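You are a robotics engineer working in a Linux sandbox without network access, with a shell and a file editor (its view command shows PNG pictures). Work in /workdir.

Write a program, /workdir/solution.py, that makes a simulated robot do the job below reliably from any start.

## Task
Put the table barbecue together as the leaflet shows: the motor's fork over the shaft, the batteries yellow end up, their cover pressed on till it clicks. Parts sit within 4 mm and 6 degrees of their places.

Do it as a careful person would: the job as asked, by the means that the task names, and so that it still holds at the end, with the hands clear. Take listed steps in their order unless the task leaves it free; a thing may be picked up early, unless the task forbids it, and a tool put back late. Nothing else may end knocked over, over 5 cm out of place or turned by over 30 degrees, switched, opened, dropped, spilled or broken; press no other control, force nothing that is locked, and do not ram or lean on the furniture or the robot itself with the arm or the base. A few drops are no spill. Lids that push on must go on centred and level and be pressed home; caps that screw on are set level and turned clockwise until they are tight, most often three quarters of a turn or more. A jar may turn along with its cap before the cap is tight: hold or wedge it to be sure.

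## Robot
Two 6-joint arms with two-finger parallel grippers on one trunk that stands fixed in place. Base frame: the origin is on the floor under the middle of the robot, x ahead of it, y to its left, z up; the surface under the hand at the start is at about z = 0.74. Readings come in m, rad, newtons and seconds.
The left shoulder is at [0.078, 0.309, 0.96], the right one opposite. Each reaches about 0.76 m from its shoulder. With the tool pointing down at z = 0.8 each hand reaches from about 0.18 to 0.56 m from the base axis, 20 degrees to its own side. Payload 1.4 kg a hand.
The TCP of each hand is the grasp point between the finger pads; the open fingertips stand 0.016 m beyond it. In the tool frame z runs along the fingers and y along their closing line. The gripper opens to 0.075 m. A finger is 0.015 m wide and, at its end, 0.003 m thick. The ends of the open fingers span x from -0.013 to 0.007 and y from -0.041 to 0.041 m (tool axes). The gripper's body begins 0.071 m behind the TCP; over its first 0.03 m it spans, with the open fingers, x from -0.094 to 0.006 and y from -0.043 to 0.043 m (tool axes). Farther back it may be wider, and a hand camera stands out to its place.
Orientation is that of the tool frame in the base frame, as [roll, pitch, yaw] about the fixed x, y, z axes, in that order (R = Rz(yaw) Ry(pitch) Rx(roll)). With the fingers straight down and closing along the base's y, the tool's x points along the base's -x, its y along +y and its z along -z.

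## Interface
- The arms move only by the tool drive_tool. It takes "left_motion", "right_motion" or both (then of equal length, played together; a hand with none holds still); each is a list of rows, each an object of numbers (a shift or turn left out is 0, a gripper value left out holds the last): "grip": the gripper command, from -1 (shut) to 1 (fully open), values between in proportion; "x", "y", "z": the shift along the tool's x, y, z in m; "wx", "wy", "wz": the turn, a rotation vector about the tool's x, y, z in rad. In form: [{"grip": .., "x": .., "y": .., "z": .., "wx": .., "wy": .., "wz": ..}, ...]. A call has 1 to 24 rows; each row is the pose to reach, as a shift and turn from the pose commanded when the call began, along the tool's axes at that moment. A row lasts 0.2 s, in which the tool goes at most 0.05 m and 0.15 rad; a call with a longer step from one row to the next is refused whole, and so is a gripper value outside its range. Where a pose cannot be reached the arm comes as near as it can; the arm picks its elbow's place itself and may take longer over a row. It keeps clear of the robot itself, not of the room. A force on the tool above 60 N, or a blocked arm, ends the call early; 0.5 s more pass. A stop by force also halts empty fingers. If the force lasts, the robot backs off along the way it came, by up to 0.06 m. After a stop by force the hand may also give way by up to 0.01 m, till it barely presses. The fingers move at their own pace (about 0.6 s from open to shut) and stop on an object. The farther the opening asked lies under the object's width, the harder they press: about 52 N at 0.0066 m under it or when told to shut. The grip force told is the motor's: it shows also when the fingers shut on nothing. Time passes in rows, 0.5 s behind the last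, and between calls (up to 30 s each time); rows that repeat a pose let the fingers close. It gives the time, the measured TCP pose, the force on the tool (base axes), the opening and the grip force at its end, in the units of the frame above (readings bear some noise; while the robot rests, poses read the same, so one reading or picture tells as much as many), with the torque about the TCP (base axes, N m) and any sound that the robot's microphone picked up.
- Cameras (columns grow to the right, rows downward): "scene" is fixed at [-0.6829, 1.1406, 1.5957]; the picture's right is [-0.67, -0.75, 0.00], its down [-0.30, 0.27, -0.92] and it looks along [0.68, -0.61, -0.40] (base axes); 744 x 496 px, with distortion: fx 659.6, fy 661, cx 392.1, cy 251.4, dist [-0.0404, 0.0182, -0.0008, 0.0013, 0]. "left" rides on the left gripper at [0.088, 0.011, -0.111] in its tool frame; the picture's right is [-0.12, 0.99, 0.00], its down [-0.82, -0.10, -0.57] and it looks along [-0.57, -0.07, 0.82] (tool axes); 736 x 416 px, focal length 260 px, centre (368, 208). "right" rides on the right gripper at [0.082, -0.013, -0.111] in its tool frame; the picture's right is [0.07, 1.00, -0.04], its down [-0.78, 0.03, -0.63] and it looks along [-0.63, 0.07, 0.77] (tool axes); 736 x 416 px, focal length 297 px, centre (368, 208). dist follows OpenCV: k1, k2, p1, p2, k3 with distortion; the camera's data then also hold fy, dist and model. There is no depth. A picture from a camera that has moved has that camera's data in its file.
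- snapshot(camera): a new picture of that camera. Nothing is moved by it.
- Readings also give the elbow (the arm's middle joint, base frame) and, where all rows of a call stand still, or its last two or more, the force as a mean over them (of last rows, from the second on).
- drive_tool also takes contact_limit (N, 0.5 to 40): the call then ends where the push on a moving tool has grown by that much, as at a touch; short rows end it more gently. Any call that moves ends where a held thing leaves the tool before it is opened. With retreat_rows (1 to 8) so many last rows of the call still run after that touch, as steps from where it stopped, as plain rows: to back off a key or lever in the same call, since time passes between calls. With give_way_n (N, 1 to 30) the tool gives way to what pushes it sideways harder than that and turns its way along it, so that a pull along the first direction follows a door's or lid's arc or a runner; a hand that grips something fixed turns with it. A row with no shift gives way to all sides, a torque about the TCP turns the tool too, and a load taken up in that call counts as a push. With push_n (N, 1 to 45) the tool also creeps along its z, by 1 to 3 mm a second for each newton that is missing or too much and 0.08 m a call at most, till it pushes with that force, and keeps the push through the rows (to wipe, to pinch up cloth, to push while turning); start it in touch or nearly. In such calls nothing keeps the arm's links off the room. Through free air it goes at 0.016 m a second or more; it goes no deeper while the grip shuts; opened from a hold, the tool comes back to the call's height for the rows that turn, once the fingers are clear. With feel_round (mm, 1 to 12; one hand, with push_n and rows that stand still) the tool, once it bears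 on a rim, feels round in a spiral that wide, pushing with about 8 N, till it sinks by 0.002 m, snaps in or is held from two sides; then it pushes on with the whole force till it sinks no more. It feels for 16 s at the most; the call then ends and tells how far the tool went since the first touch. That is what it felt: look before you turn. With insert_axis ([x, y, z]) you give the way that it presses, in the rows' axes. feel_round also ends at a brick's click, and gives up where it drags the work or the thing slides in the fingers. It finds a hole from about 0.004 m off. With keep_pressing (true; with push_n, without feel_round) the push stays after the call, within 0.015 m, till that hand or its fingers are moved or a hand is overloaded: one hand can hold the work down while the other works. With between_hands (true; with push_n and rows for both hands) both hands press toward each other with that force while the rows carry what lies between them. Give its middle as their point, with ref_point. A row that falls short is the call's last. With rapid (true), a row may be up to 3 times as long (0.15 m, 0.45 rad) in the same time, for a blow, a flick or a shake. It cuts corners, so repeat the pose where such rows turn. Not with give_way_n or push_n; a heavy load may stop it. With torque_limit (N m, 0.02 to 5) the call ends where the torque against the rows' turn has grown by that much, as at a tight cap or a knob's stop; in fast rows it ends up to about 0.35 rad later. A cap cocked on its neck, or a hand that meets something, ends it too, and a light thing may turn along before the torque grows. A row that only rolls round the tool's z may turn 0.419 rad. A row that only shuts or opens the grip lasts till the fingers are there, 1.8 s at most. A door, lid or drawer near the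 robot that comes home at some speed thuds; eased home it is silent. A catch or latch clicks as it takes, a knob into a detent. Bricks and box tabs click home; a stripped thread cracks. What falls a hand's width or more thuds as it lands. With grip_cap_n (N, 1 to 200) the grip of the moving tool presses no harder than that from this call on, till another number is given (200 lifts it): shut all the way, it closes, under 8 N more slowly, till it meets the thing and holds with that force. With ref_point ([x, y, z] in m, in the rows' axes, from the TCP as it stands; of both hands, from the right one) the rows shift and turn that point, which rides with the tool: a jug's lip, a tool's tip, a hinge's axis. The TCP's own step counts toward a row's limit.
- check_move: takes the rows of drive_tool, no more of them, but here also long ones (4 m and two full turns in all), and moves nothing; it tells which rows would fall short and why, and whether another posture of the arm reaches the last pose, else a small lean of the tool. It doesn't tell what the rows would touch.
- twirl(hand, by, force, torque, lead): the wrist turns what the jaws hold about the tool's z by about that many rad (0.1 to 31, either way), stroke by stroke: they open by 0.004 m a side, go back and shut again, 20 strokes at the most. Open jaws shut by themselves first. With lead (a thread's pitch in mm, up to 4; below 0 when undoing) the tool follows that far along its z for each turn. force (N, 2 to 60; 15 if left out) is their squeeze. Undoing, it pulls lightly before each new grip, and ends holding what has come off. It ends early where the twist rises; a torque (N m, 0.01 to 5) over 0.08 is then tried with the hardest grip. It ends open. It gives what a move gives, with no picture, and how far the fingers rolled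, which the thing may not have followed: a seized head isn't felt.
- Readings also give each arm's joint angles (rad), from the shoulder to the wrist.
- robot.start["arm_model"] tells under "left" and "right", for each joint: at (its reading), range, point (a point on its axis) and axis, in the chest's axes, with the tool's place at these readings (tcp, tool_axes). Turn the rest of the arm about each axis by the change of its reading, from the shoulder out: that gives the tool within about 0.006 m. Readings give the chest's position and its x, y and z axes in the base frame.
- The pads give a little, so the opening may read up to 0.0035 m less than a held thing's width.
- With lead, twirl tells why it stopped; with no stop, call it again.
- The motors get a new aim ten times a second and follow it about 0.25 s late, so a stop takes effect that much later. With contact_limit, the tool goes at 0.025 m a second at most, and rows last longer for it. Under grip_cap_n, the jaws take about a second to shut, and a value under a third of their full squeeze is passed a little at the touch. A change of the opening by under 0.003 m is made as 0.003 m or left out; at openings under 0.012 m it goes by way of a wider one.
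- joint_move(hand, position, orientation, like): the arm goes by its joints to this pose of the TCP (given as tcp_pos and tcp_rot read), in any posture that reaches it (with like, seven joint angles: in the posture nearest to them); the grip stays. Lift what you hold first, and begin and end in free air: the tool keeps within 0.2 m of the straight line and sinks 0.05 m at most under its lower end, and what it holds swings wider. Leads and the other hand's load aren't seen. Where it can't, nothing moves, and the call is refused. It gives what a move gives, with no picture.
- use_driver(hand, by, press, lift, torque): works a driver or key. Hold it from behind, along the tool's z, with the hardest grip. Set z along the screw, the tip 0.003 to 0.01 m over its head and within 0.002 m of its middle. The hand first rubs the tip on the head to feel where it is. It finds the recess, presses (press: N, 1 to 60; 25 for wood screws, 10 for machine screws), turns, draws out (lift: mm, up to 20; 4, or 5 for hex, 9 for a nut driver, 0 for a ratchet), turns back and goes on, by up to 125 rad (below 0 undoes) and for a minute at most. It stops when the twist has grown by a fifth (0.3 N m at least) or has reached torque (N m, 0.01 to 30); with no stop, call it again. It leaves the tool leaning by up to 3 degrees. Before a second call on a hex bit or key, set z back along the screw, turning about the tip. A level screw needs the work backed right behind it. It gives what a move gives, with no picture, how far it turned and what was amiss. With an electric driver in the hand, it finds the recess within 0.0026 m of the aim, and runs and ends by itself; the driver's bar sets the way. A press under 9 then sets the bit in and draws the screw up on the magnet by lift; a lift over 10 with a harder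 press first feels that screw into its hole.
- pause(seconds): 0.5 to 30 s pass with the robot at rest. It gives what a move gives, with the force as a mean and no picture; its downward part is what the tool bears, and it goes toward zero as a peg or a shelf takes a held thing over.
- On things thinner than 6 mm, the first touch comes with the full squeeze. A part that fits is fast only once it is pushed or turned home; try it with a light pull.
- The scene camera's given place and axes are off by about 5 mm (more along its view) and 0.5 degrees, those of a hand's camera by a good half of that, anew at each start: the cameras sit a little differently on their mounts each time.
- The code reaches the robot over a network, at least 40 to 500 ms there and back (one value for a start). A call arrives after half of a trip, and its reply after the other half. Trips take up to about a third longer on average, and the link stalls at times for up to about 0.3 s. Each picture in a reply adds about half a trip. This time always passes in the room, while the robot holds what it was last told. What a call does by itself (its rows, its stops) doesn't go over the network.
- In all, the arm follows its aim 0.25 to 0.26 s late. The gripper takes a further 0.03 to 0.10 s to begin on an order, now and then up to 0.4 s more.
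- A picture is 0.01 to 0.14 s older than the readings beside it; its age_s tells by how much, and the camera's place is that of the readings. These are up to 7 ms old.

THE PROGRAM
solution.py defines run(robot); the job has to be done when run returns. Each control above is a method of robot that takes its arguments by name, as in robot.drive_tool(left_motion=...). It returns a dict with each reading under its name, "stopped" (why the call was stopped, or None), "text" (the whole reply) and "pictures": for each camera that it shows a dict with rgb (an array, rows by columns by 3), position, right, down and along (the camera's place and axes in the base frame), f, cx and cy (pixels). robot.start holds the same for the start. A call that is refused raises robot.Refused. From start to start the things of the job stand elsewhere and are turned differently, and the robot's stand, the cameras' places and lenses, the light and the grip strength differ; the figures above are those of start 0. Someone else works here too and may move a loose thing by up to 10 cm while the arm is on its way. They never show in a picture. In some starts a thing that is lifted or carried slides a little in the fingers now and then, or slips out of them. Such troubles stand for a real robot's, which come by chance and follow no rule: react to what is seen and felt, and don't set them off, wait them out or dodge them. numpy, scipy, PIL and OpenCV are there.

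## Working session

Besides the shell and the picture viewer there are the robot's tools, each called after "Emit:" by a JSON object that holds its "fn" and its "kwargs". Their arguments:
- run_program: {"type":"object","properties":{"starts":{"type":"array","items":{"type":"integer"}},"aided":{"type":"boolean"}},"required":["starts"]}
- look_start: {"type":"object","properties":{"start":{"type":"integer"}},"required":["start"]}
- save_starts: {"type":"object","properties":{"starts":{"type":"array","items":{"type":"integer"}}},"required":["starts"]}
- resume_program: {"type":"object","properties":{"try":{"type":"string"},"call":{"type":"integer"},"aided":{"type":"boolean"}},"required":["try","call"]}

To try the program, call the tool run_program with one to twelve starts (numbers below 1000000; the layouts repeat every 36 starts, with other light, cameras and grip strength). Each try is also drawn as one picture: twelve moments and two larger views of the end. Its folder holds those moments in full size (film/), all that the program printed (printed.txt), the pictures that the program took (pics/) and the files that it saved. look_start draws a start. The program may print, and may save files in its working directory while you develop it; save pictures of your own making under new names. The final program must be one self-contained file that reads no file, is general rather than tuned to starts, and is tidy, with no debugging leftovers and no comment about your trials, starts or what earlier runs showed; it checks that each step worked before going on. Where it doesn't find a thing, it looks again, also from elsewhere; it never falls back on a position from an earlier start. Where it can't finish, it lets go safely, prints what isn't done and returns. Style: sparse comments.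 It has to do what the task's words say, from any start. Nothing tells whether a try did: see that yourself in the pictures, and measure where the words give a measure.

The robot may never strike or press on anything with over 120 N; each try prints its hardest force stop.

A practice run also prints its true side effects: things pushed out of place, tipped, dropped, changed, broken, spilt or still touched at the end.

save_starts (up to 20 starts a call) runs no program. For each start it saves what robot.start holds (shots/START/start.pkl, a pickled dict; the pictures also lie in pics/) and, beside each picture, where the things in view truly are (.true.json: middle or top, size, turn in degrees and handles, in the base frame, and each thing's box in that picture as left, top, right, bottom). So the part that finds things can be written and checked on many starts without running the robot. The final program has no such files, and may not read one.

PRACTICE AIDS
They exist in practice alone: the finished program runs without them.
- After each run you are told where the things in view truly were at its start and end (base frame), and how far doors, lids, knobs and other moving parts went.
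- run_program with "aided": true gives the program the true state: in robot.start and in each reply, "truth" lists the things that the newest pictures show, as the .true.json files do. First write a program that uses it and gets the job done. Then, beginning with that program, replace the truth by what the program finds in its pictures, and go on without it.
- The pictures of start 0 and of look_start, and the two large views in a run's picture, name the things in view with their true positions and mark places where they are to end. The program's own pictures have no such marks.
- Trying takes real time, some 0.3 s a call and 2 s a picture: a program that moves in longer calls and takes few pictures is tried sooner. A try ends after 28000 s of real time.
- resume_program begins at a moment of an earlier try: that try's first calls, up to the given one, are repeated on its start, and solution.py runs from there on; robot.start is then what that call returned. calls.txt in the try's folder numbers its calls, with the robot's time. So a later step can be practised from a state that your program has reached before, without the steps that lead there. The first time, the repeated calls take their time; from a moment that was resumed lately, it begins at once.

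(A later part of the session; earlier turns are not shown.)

```bash
cd /workdir && ls -la . src dev && wc -l src/*.py
```

```text
.:
total 100
drwxr-xr-x  9 agent agent  4096 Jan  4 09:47 .
drwxr-xr-x 22 root  root   4096 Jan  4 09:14 ..
drwxr-xr-x  3 agent agent  4096 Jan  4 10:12 dev
drwxr-xr-x  2 agent agent  4096 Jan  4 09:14 pics
drwxr-xr-x 11 agent agent  4096 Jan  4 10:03 runs
drwxr-xr-x 42 agent agent  4096 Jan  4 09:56 shots
-rw-r--r--  1 agent agent 59097 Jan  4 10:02 solution.py
drwxr-xr-x  2 agent agent  4096 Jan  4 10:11 src
drwxr-xr-x  3 agent agent  4096 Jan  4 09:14 start0
drwxr-xr-x  2 agent agent  4096 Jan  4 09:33 view

dev:
total 172
drwxr-xr-x 3 agent agent  4096 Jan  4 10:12 .
drwxr-xr-x 9 agent agent  4096 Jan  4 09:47 ..
-rw-r--r-- 1 agent agent 13005 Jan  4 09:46 ba.pkl
-rw-r--r-- 1 agent agent  5514 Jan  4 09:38 ba.py
-rw-r--r-- 1 agent agent  2234 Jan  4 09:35 ba0.py
-rw-r--r-- 1 agent agent  1591 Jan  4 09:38 ba2.py
-rw-r--r-- 1 agent agent  1450 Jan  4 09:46 ba3.py
-rw-r--r-- 1 agent agent   514 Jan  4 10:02 build.py
-rw-r--r-- 1 agent agent   634 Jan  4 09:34 crop.py
-rw-r--r-- 1 agent agent  2076 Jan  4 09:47 e1.py
-rw-r--r-- 1 agent agent  2515 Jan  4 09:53 e2.py
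-rw-r--r-- 1 agent agent   370 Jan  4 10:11 ed.py
-rw-r--r-- 1 agent agent  1626 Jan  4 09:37 fitg.py
-rw-r--r-- 1 agent agent  3264 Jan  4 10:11 hook.py
-rw-r--r-- 1 agent agent  2202 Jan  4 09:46 kin.py
-rw-r--r-- 1 agent agent 18091 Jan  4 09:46 kin20.pkl
-rw-r--r-- 1 agent agent  1430 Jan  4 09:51 lay.py
-rw-r--r-- 1 agent agent  5954 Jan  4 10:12 leaf.pkl
-rw-r--r-- 1 agent agent  1204 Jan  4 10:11 leaf.py
-rw-r--r-- 1 agent agent   762 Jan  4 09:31 lv.py
-rw-r--r-- 1 agent agent   628 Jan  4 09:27 mont.py
drwxr-xr-x 2 agent agent  4096 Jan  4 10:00 old
-rw-r--r-- 1 agent agent  2176 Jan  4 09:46 params.json
-rw-r--r-- 1 agent agent  5936 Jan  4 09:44 pm.py
-rw-r--r-- 1 agent agent  1507 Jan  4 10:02 r1.py
-rw-r--r-- 1 agent agent  2500 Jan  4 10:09 sf.py
-rw-r--r-- 1 agent agent  1470 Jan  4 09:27 t1.py
-rw-r--r-- 1 agent agent   905 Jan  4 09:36 t2.py
-rw-r--r-- 1 agent agent   337 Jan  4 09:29 truth.py
-rw-r--r-- 1 agent agent   199 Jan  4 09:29 v.py
-rw-r--r-- 1 agent agent  1385 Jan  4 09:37 vz.py
-rw-r--r-- 1 agent agent  5036 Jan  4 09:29 xlib.py

src:
total 92
drwxr-xr-x 2 agent agent  4096 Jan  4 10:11 .
drwxr-xr-x 9 agent agent  4096 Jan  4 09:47 ..
-rw-r--r-- 1 agent agent  8138 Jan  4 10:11 a_geom.py
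-rw-r--r-- 1 agent agent  8536 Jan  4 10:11 b_parts.py
-rw-r--r-- 1 agent agent  9474 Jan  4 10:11 c_view.py
-rw-r--r-- 1 agent agent 15014 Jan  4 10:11 d_arm.py
-rw-r--r-- 1 agent agent 10501 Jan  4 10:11 e_room.py
-rw-r--r-- 1 agent agent 14532 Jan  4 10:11 g_plan.py
-rw-r--r-- 1 agent agent  5072 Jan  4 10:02 i_job.py
  222 src/a_geom.py
  172 src/b_parts.py
  194 src/c_view.py
  328 src/d_arm.py
  208 src/e_room.py
  273 src/g_plan.py
  105 src/i_job.py
 1502 total
```

```bash
cd /workdir && cat src/a_geom.py src/b_parts.py
```

```text
"""Puts the table barbecue together.

Every part is found by fitting the edges of a solid model to the pictures. The hands are
steered by where their own cameras see the part and its seat.
"""
from functools import partial
from itertools import product

import cv2
import numpy as np
from numpy.linalg import inv, norm
from scipy.linalg import block_diag
from scipy.sparse import csr_matrix
from scipy.sparse.csgraph import dijkstra
from scipy.spatial import ConvexHull
from scipy.spatial.transform import Rotation

MM = 0.001
DEG = np.pi / 180
UP = np.array([0.0, 0.0, 1.0])
HANDS = ("left", "right")


class Trouble(Exception):
    """A step has not worked."""


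# ---------------------------------------------------------------- geometry

def pose(rotation=np.eye(3), position=(0, 0, 0)):
    count = np.broadcast_shapes(np.shape(rotation)[:-2], np.shape(position)[:-1])
    m = np.zeros(count + (4, 4))
    m[..., :3, :3], m[..., :3, 3], m[..., 3, 3] = rotation, position, 1
    return m


def shift(x=0.0, y=0.0, z=0.0):
    return pose(position=np.stack(np.broadcast_arrays(x, y, z), -1))


def about(axis, angle):
    i, j = (axis + 1) % 3, (axis + 2) % 3
    m = np.zeros(np.shape(angle) + (3, 3))
    m[..., axis, axis] = 1
    m[..., i, i] = m[..., j, j] = np.cos(angle)
    m[..., j, i] = np.sin(angle)
    m[..., i, j] = -m[..., j, i]
    return m


rx, ry, rz = (partial(about, axis) for axis in range(3))


def turn(vector):
    matrix = Rotation.from_rotvec(np.reshape(vector, (-1, 3))).as_matrix()
    return matrix.reshape(np.shape(vector) + (3,))


def turn_of(rotation):
    return Rotation.from_matrix(rotation.reshape(-1, 3, 3)).as_rotvec().reshape(rotation.shape[:-1])


def unit(v):
    return v / np.maximum(norm(v, axis=-1, keepdims=True), 1e-12)


def wrap(angle, period=2 * np.pi):
    return (angle + period / 2) % period - period / 2


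def yaw_of(m):
    return np.arctan2(m[..., 1, 0], m[..., 0, 0])


def apply(m, points):
    """The points moved by a pose, or by each of many poses."""
    origin = m[:3, 3] if m.ndim == 2 else m[..., None, :3, 3]
    return np.asarray(points) @ m[..., :3, :3].mT + origin


def nudged(m, twist):
    """The pose shifted by twist[:3] and turned about its own origin by twist[3:]."""
    return pose(turn(twist[..., 3:]) @ m[..., :3, :3], m[..., :3, 3] + twist[..., :3])


def twist_between(a, b):
    return np.concatenate([b[..., :3, 3] - a[..., :3, 3],
                           turn_of(b[..., :3, :3] @ a[..., :3, :3].mT)], -1)


def lever(arm):
    """Maps a twist about one point to the twist about a point that lies `arm` from it."""
    m = np.eye(6)
    m[:3, 3:] = np.cross(arm, np.eye(3))
    return m


def both(rotation):
    return np.kron(np.eye(2), rotation)


def sigmas(x, y, z, roll, pitch, yaw):
    return np.array([x * MM, y * MM, z * MM, roll * DEG, pitch * DEG, yaw * DEG])


def combinations(*values):
    return [grid.ravel() for grid in np.meshgrid(*values, indexing="ij")]


# ---------------------------------------------------------------- solid models

class Solid:
    """A convex solid between two rings of corners. Edges are rows of x, y, z and a radius."""

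    def __init__(self, low, high, edges=None):
        low, high = np.asarray(low, float), np.asarray(high, float)
        self.corners = np.r_[low, high]
        if edges is None:
            edges = np.r_[ring_edges(low), ring_edges(high), with_radius(np.stack([low, high], 1))]
        self.edges = edges


def with_radius(pairs):
    return np.concatenate([pairs, np.zeros((len(pairs), 2, 1))], 2)


def ring_edges(ring):
    return with_radius(np.stack([ring, np.roll(ring, 1, 0)], 1))


def circle(centre, axis, radius):
    a = unit(np.cross(axis, np.eye(3)[np.argmin(np.abs(axis))]))
    b = np.cross(unit(np.asarray(axis, float)), a)
    t = np.arange(24)[:, None] * np.pi / 12
    return np.asarray(centre) + radius / np.cos(np.pi / 24) * (np.cos(t) * a + np.sin(t) * b)


def prism(outline, axis, low, high):
    outline = np.asarray(outline, float)
    return Solid(np.insert(outline, axis, low, 1), np.insert(outline, axis, high, 1))


def box(x0, x1, y0, y1, z0, z1):
    return prism([(x0, y0), (x1, y0), (x1, y1), (x0, y1)], 2, z0, z1)


def walls(x0, x1, y0, y1, z0, z1, t):
    return [box(x0, x1, y0, y0 + t, z0, z1), box(x0, x1, y1 - t, y1, z0, z1),
            box(x0, x0 + t, y0 + t, y1 - t, z0, z1), box(x1 - t, x1, y0 + t, y1 - t, z0, z1)]


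def rod(a, b, ra, rb=None, rims=(True, True)):
    a, b = np.asarray(a, float), np.asarray(b, float)
    rb = ra if rb is None else rb
    rings = circle(a, b - a, ra), circle(b, b - a, rb)
    edges = [np.array([[[*a, side * ra], [*b, side * rb]] for side in (1, -1)])]
    edges += [ring_edges(ring) for ring, sharp in zip(rings, rims) if sharp]
    return Solid(*rings, np.concatenate(edges))


class Shape:
    """A union of convex solids, given in millimetres, with points along its edges."""

    def __init__(self, solids, marks=(), step=2.5):
        faces = [np.unique(ConvexHull(s.corners).equations.round(3), axis=0) for s in solids]
        self.first = np.cumsum([0] + [len(f) for f in faces[:-1]])
        self.faces = (np.concatenate(faces) * [1, 1, 1, MM]).astype(np.float32)
        self.hulls = [s.corners * MM for s in solids]
        self.corners = np.concatenate(self.hulls)
        self.low, self.high = self.corners.min(0), self.corners.max(0)
        self.middle = (self.low + self.high) / 2
        self.extent = norm(self.corners - self.middle, axis=1).max()

        edges = np.concatenate([s.edges for s in solids] + list(marks)) * MM
        along = edges[:, 1] - edges[:, 0]
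        length = norm(along[:, :3], axis=1)
        count = np.maximum(1, np.round(length / (step * MM))).astype(int)
        index = np.repeat(np.arange(len(edges)), count)
        share = np.concatenate([(np.arange(n) + 0.5) / n for n in count])
        samples = edges[index, 0] + share[:, None] * along[index]
        tangent = unit(along[index, :3])

        a = unit(np.cross(tangent, [0.53, 0.64, 0.55]))
        b = np.cross(tangent, a)
        filled = sum(self.depth(samples[:, :3] + 0.4 * MM * (np.cos(t) * a + np.sin(t) * b)) > 0
                     for t in np.arange(16) * np.pi / 8)
        marked = index >= len(edges) - sum(len(m) for m in marks)
        keep = marked | (samples[:, 3] != 0) | ((filled != 8) & (filled < 15))
        self.source = index[keep], share[keep]  # build: drop
        self.points, self.radius = samples[keep, :3], samples[keep, 3]
        self.tangent, self.length = tangent[keep], (length / count)[index][keep]
        probes = np.r_[self.corners, self.points]
        self.probes = probes[np.unique(np.floor(probes / 0.012), axis=0, return_index=True)[1]]

    def heights(self, points):
        return self.faces[:, :3] @ points.T.astype(np.float32) + self.faces[:, 3:]

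    def depth(self, points):
        """How far each point lies inside the shape; outside, about minus its distance."""
        return -np.maximum.reduceat(self.heights(points), self.first).min(0)

    def distance(self, points, within):
        """About how far each point is from the shape; only roughly where that is over `within`."""
        far = norm(points - points.clip(self.low, self.high), axis=-1)
        near = far < within
        if near.any():
            far[near] = np.maximum(-self.depth(points[near]), np.where(far[near] > 0, far[near], -1))
        return far

    def hides(self, eye, points, margin=-0.2 * MM):
        start = self.heights(eye[None]) - np.float32(margin)
        rate = self.heights(points) - np.float32(margin) - start
        rate[np.abs(rate) < 1e-9] = 1e-9
        at = -start / rate
        enter = np.maximum.reduceat(np.where(rate < 0, at, 0), self.first)
        leave = np.minimum.reduceat(np.where(rate > 0, at, 1), self.first)
        return (np.maximum(enter, 0) < np.minimum(leave, 1)).any(0)

    def outline(self, eye):
        """Edge points as seen from the eye; those of round solids lie on the silhouette."""
        side = unit(np.cross(self.tangent, self.points - eye))
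        return self.points + self.radius[:, None] * side
from a_geom import *  # build: drop


# ---------------------------------------------------------------- the kit, at its nominal size

SIDES = (1, -1)
NOTCHES = (np.arange(6) - 2.5) * 38.5
TROUGH_FLOOR = np.transpose(combinations(np.arange(-100, 101, 25), np.arange(-50, 51, 25), 45)) * MM


def trough_solids():
    solids = walls(-120.6, 120.6, -72.3, 72.3, 45.4, 109.2, 2.8)
    solids += [box(-117.8, 117.8, -69.5, 69.5, 45.4, 47.7)]
    for sx in SIDES:
        for sy in SIDES:
            solids += [box(sx * 72.4, sx * 101.4, sy * 77.4, sy * 80.3, 79.5, 109.2),
                       box(sx * 72.4, sx * 75.4, sy * 72.3, sy * 77.4, 79.5, 109.2),
                       box(sx * 98.4, sx * 101.4, sy * 72.3, sy * 77.4, 79.5, 109.2),
                       rod((sx * 112.7, sy * 52.7, 45.4), (sx * 112.7, sy * 82.6, 2), 3.7,
                           rims=(0, 0)),
                       box(sx * 105.9, sx * 119.5, sy * 72.9, sy * 86.6, 0, 1)]
        ends = sx * 120.6, sx * 126.5
        pin = sx * 123.4, 113.8
        solids += [rod((sx * 112.7, -78.6, 3), (sx * 112.7, 78.6, 3), 3, rims=(0, 0)),
                   box(*ends, 48.3, 121.3, 88.2, 106.9),
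                   prism([(85.1, 106.9), (92.6, 106.9), (92.6, 114.2), (90, 119), (85.1, 119)],
                         0, *ends),
                   prism([(121.3, 106.9), (100.6, 106.9), (100.6, 114.2), (103.2, 119),
                          (121.3, 119)], 0, *ends),
                   rod((*pin, 119), (*pin, 158), 2.9, rims=(0, 0)),
                   rod((*pin, 148), (*pin, 150), 7.6),
                   rod((*pin, 158), (*pin, 165), 2.9, 1.2, rims=(0, 1))]
    solids += walls(139.1, 181.4, 60.9, 132, 67.9, 84.2, 2.95)
    return solids + [box(142, 178.5, 63.8, 129.1, 67.9, 71.3), box(120.6, 139.1, 59, 70, 61.6, 71.3)]


def grate_solids():
    return ([box(-16.6, 16.6, -3.4, 3.4, 9.8, 47), box(-17.5, 17.5, -5.5, 5.5, 47, 56)]
            + [box(-113.5, 113.5, s * 53.1, s * 58.7, 0, 6.5) for s in SIDES]
            + [box(x - 2.6, x + 2.6, -65.5, 65.5, 6.5, 9.8) for x in np.linspace(-111, 111, 14)])


def rest_solids():
    def flank(x, side):
        return [(x + side * 3.6, 19.6), (x + side * 3.6, 28.2), (x + side * 8, 35.9)]

    teeth = [flank(a, 1) + flank(b, -1)[::-1] for a, b in zip(NOTCHES, NOTCHES[1:])]
    teeth += [flank(s * NOTCHES[-1], s) + [(s * 120.2, 35.9), (s * 120.2, 19.6)] for s in SIDES]
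    return ([box(-120.2, 120.2, -1.8, 1.8, 0, 19.6)] + [prism(t, 1, -1.8, 1.8) for t in teeth]
            + [box(s * 76, s * 97.3, -1.8, 1.8, -25, 0) for s in SIDES])


def rest_rack_solids():
    return ([box(-105.7, 105.7, -43.4, 43.4, 0, 5.7), box(-105.7, 105.7, -18.6, 18.6, 5.7, 21.8)]
            + [box(-105.7, 105.7, s * 23.9, s * 43.4, 5.7, 21.8) for s in SIDES])


def turned(*sections):
    """Round sections along x, each as its two ends, their radii and which rims are sharp."""
    return [rod((a, 0, 0), (b, 0, 0), ra, rb, rims) for a, b, ra, rb, *rims in sections]


def shaft_solids():
    return turned((-137.7, -117, 2.5, 2.5, 1, 0), (-117, 117, 6.1, 6.1, 1, 1),
                  (117, 137.7, 2.5, 2.5, 0, 1))


def cradle_solids():
    solids = [box(-96.3, 96.3, -17.3, 17.3, 0, 4.6)]
    for s in SIDES:
        solids += [box(s * 74.2, s * 89.4, -17.3, 17.3, 4.6, 14.1)]
        solids += [box(s * 74.2, s * 89.4, t * 7.7, t * 17.3, 14.1, 21.9) for t in SIDES]
    return solids


def motor_solids():
    return ([box(-17.3, 17.3, -31.7, 31.7, 0, 64.5), box(-27.7, -17.3, -8.5, 8.5, 44, 45.9)]
            + [box(-27.7, -17.3, s * 4.8, s * 8.5, 32.4, 44) for s in SIDES])


def spit_solids():
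    return turned((-135.7, -120, 6.9, 8.6, 1, 0), (-120, -85, 8.6, 9, 0, 0),
                  (-85, -56.8, 9, 7.1, 0, 1), (-56.8, -43, 6.4, 6.4, 0, 1),
                  (-43, 116.5, 1.9, 1.9, 0, 0), (116.5, 130, 3.9, 3.9, 1, 0),
                  (130, 135.7, 12.3, 12.3, 1, 1))


def spit_rack_solids():
    return ([box(s * 57.6, s * 73.3, -144.4, 144.4, 0, 25.8) for s in SIDES]
            + [box(-57.6, 57.6, s * 125.7, s * 138.2, 0, 9.4) for s in SIDES])


def guard_solids():
    return [box(-133.7, 133.7, -20.2, 20.2, 0, 1.8), rod((0, 0, 1.8), (0, 0, 9.3), 5.2, rims=(1, 0)),
            rod((0, 0, 9.3), (0, 0, 22.5), 9.2)]


def leaflet_solids():
    return [prism([(0, 0), (148, 268), (150, 0)], 1, -210, 210)]


def rims(radius, *centres):
    return [ring_edges(circle(centre, UP, radius)) for centre in centres]


DOWN = np.diag([-1.0, 1.0, -1.0])
ALONG, ACROSS, AROUND = (0, 180), (90, -90), range(0, 360, 15)
PITCHES = (-30, -15, 0, 10, 20, 30, 40, 47, 54, 60)


class Holds:
    """Ways to grip a kind of part: the pads' middle, the tool's axes, the width and a cost."""

    def __init__(self, families):
        rows = np.reshape([(*point, heading, pitch, width, cost, sum(lean))
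                           for point, headings, width, cost, *lean in families
                           for heading in headings for pitch in PITCHES], (-1, 8))
        self.points = rows[:, :3] * MM
        heading, pitch, width, cost, lean = rows[:, 3:].T
        self.axes = rx(lean * DEG) @ rz(heading * DEG) @ ry(-pitch * DEG) @ DOWN
        self.widths, self.costs = width * MM, cost + (pitch / 40) ** 2 - pitch.clip(None, 0) / 40
        self.usual = (heading % 45 == 0) & (pitch % 10 == 0) & (cost < 1.1)


class Kind:
    """A kind of thing. `yaws` are the turns that leave it the same; `lift` and `entry` tell how
    deep it sits in its rack and in its seat, and `play` how far the jaws open past it."""

    def __init__(self, name, shape, yaws=ALONG, holds=(), lift=10, entry=0, play=14):
        self.name, self.shape, self.holds = name, shape, Holds(holds)
        self.turns = pose(rz(np.array(yaws) * DEG))
        self.lift, self.entry, self.play = lift * MM, entry * MM, play * MM


TROUGH = Kind("trough", Shape(trough_solids()), (0,), play=9, holds=(
    [((x, s * 70.9, 93), ALONG, 2.5, abs(x) / 150) for s in SIDES for x in (-45, 0, 45)]
    + [((t * 87, s * 74.9, 95), ALONG, 10.8, 0.7) for s in SIDES for t in SIDES]
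    + [((s * 119.2, y, 93), ACROSS, 2.5, 0.4) for s in SIDES for y in (-30, 15)]))
GRATE = Kind("grate", Shape(grate_solids()), entry=62,
             holds=[((0, 0, 46), ALONG, 11, 0), ((0, 0, 46), ACROSS, 35, 0.6)])
REST = Kind("spit rest", Shape(rest_solids()), lift=22, entry=25, play=8,
            holds=[((x, 0, 19), ALONG, 3.3, abs(x) / 60) for x in (-38.5, 0, 38.5)])
SHAFT = Kind("worm shaft", Shape(shaft_solids()), lift=14, entry=14, play=9,
             holds=[((x, 0, 2), ALONG, 12.5, abs(x) / 35 + 0.4 * (lean == 0), lean)
                    for x in (-40, 0, 40) for lean in (0, -8)])
MOTOR = Kind("motor", Shape(motor_solids(), rims(13, (0, 15.2, 64.5), (0, -15.2, 64.5)), 1.5),
             (0,), entry=14, holds=[((0, 0, 50), ALONG, 63.4, 0), ((0, 0, 58), ACROSS, 34.6, 0.4)])
BATTERY = Kind("battery", Shape([rod((0, 0, 0), (0, 0, 46.3), 12)], rims(12, (0, 0, 31.2)), 1.5),
               AROUND, entry=28, holds=[((0, 0, 39.5), AROUND, 24, 0)])
COVER = Kind("battery cover", Shape([box(-20.5, 20.5, -35, 35, 0, 27.6)], step=1.5), entry=28,
             holds=[((0, 0, 17), ACROSS, 41, 0)])
SPIT = Kind("spit", Shape(spit_solids()), (0,), lift=14, entry=17, play=6,
            holds=[((-5, 0, 0), ALONG, 3.8, 0), ((-80, 0, 0), ALONG, 18, 0.8)])
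GUARD = Kind("cog guard", Shape(guard_solids(), rims(3.8, (123.3, 0, 1.8), (-123.3, 0, 1.8))),
             entry=16, holds=[((0, 0, 15.5), AROUND, 18.4, 0)])
REST_RACK = Kind("rack of the rests", Shape(rest_rack_solids()))
CRADLE = Kind("cradle of the shaft", Shape(cradle_solids()))
SPIT_RACK = Kind("rack of the spits", Shape(spit_rack_solids()), (0,))
LEAFLET = Kind("leaflet", Shape(leaflet_solids(), step=6), (0,))

# What each rack holds, where, and how loosely.
STOCK = {REST_RACK: [(REST, (0, s * 21.3, 31), sigmas(2, 1.5, 0.5, 3, 0.2, 0.4)) for s in SIDES],
         CRADLE: [(SHAFT, (0, 0, 21.1), sigmas(2, 0.8, 0.5, 0, 0.2, 0.4))],
         SPIT_RACK: [(SPIT, (-36.8, y, 23.1), sigmas(2, 1.2, 0.7, 0, 0.3, 0.6))
                     for y in (np.arange(6) - 2.5) * 46]}

# The leaflet's steps, with each part's seat in the trough's axes.
STEPS = ([(GRATE, (0, 0, 47.7))] + [(REST, (0, s * 74.85, 109.2)) for s in SIDES]
         + [(SHAFT, (0, 96.6, 109.4)), (MOTOR, (160.25, 96.45, 71.3))]
         + [(BATTERY, (160.25, 96.45 + s * 15.2, 108)) for s in SIDES]
         + [(COVER, (160.25, 96.45, 131))] + [(SPIT, (x, -36.3, 131)) for x in NOTCHES[::-1]]
         + [(GUARD, (0, 113.8, 150))])
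```

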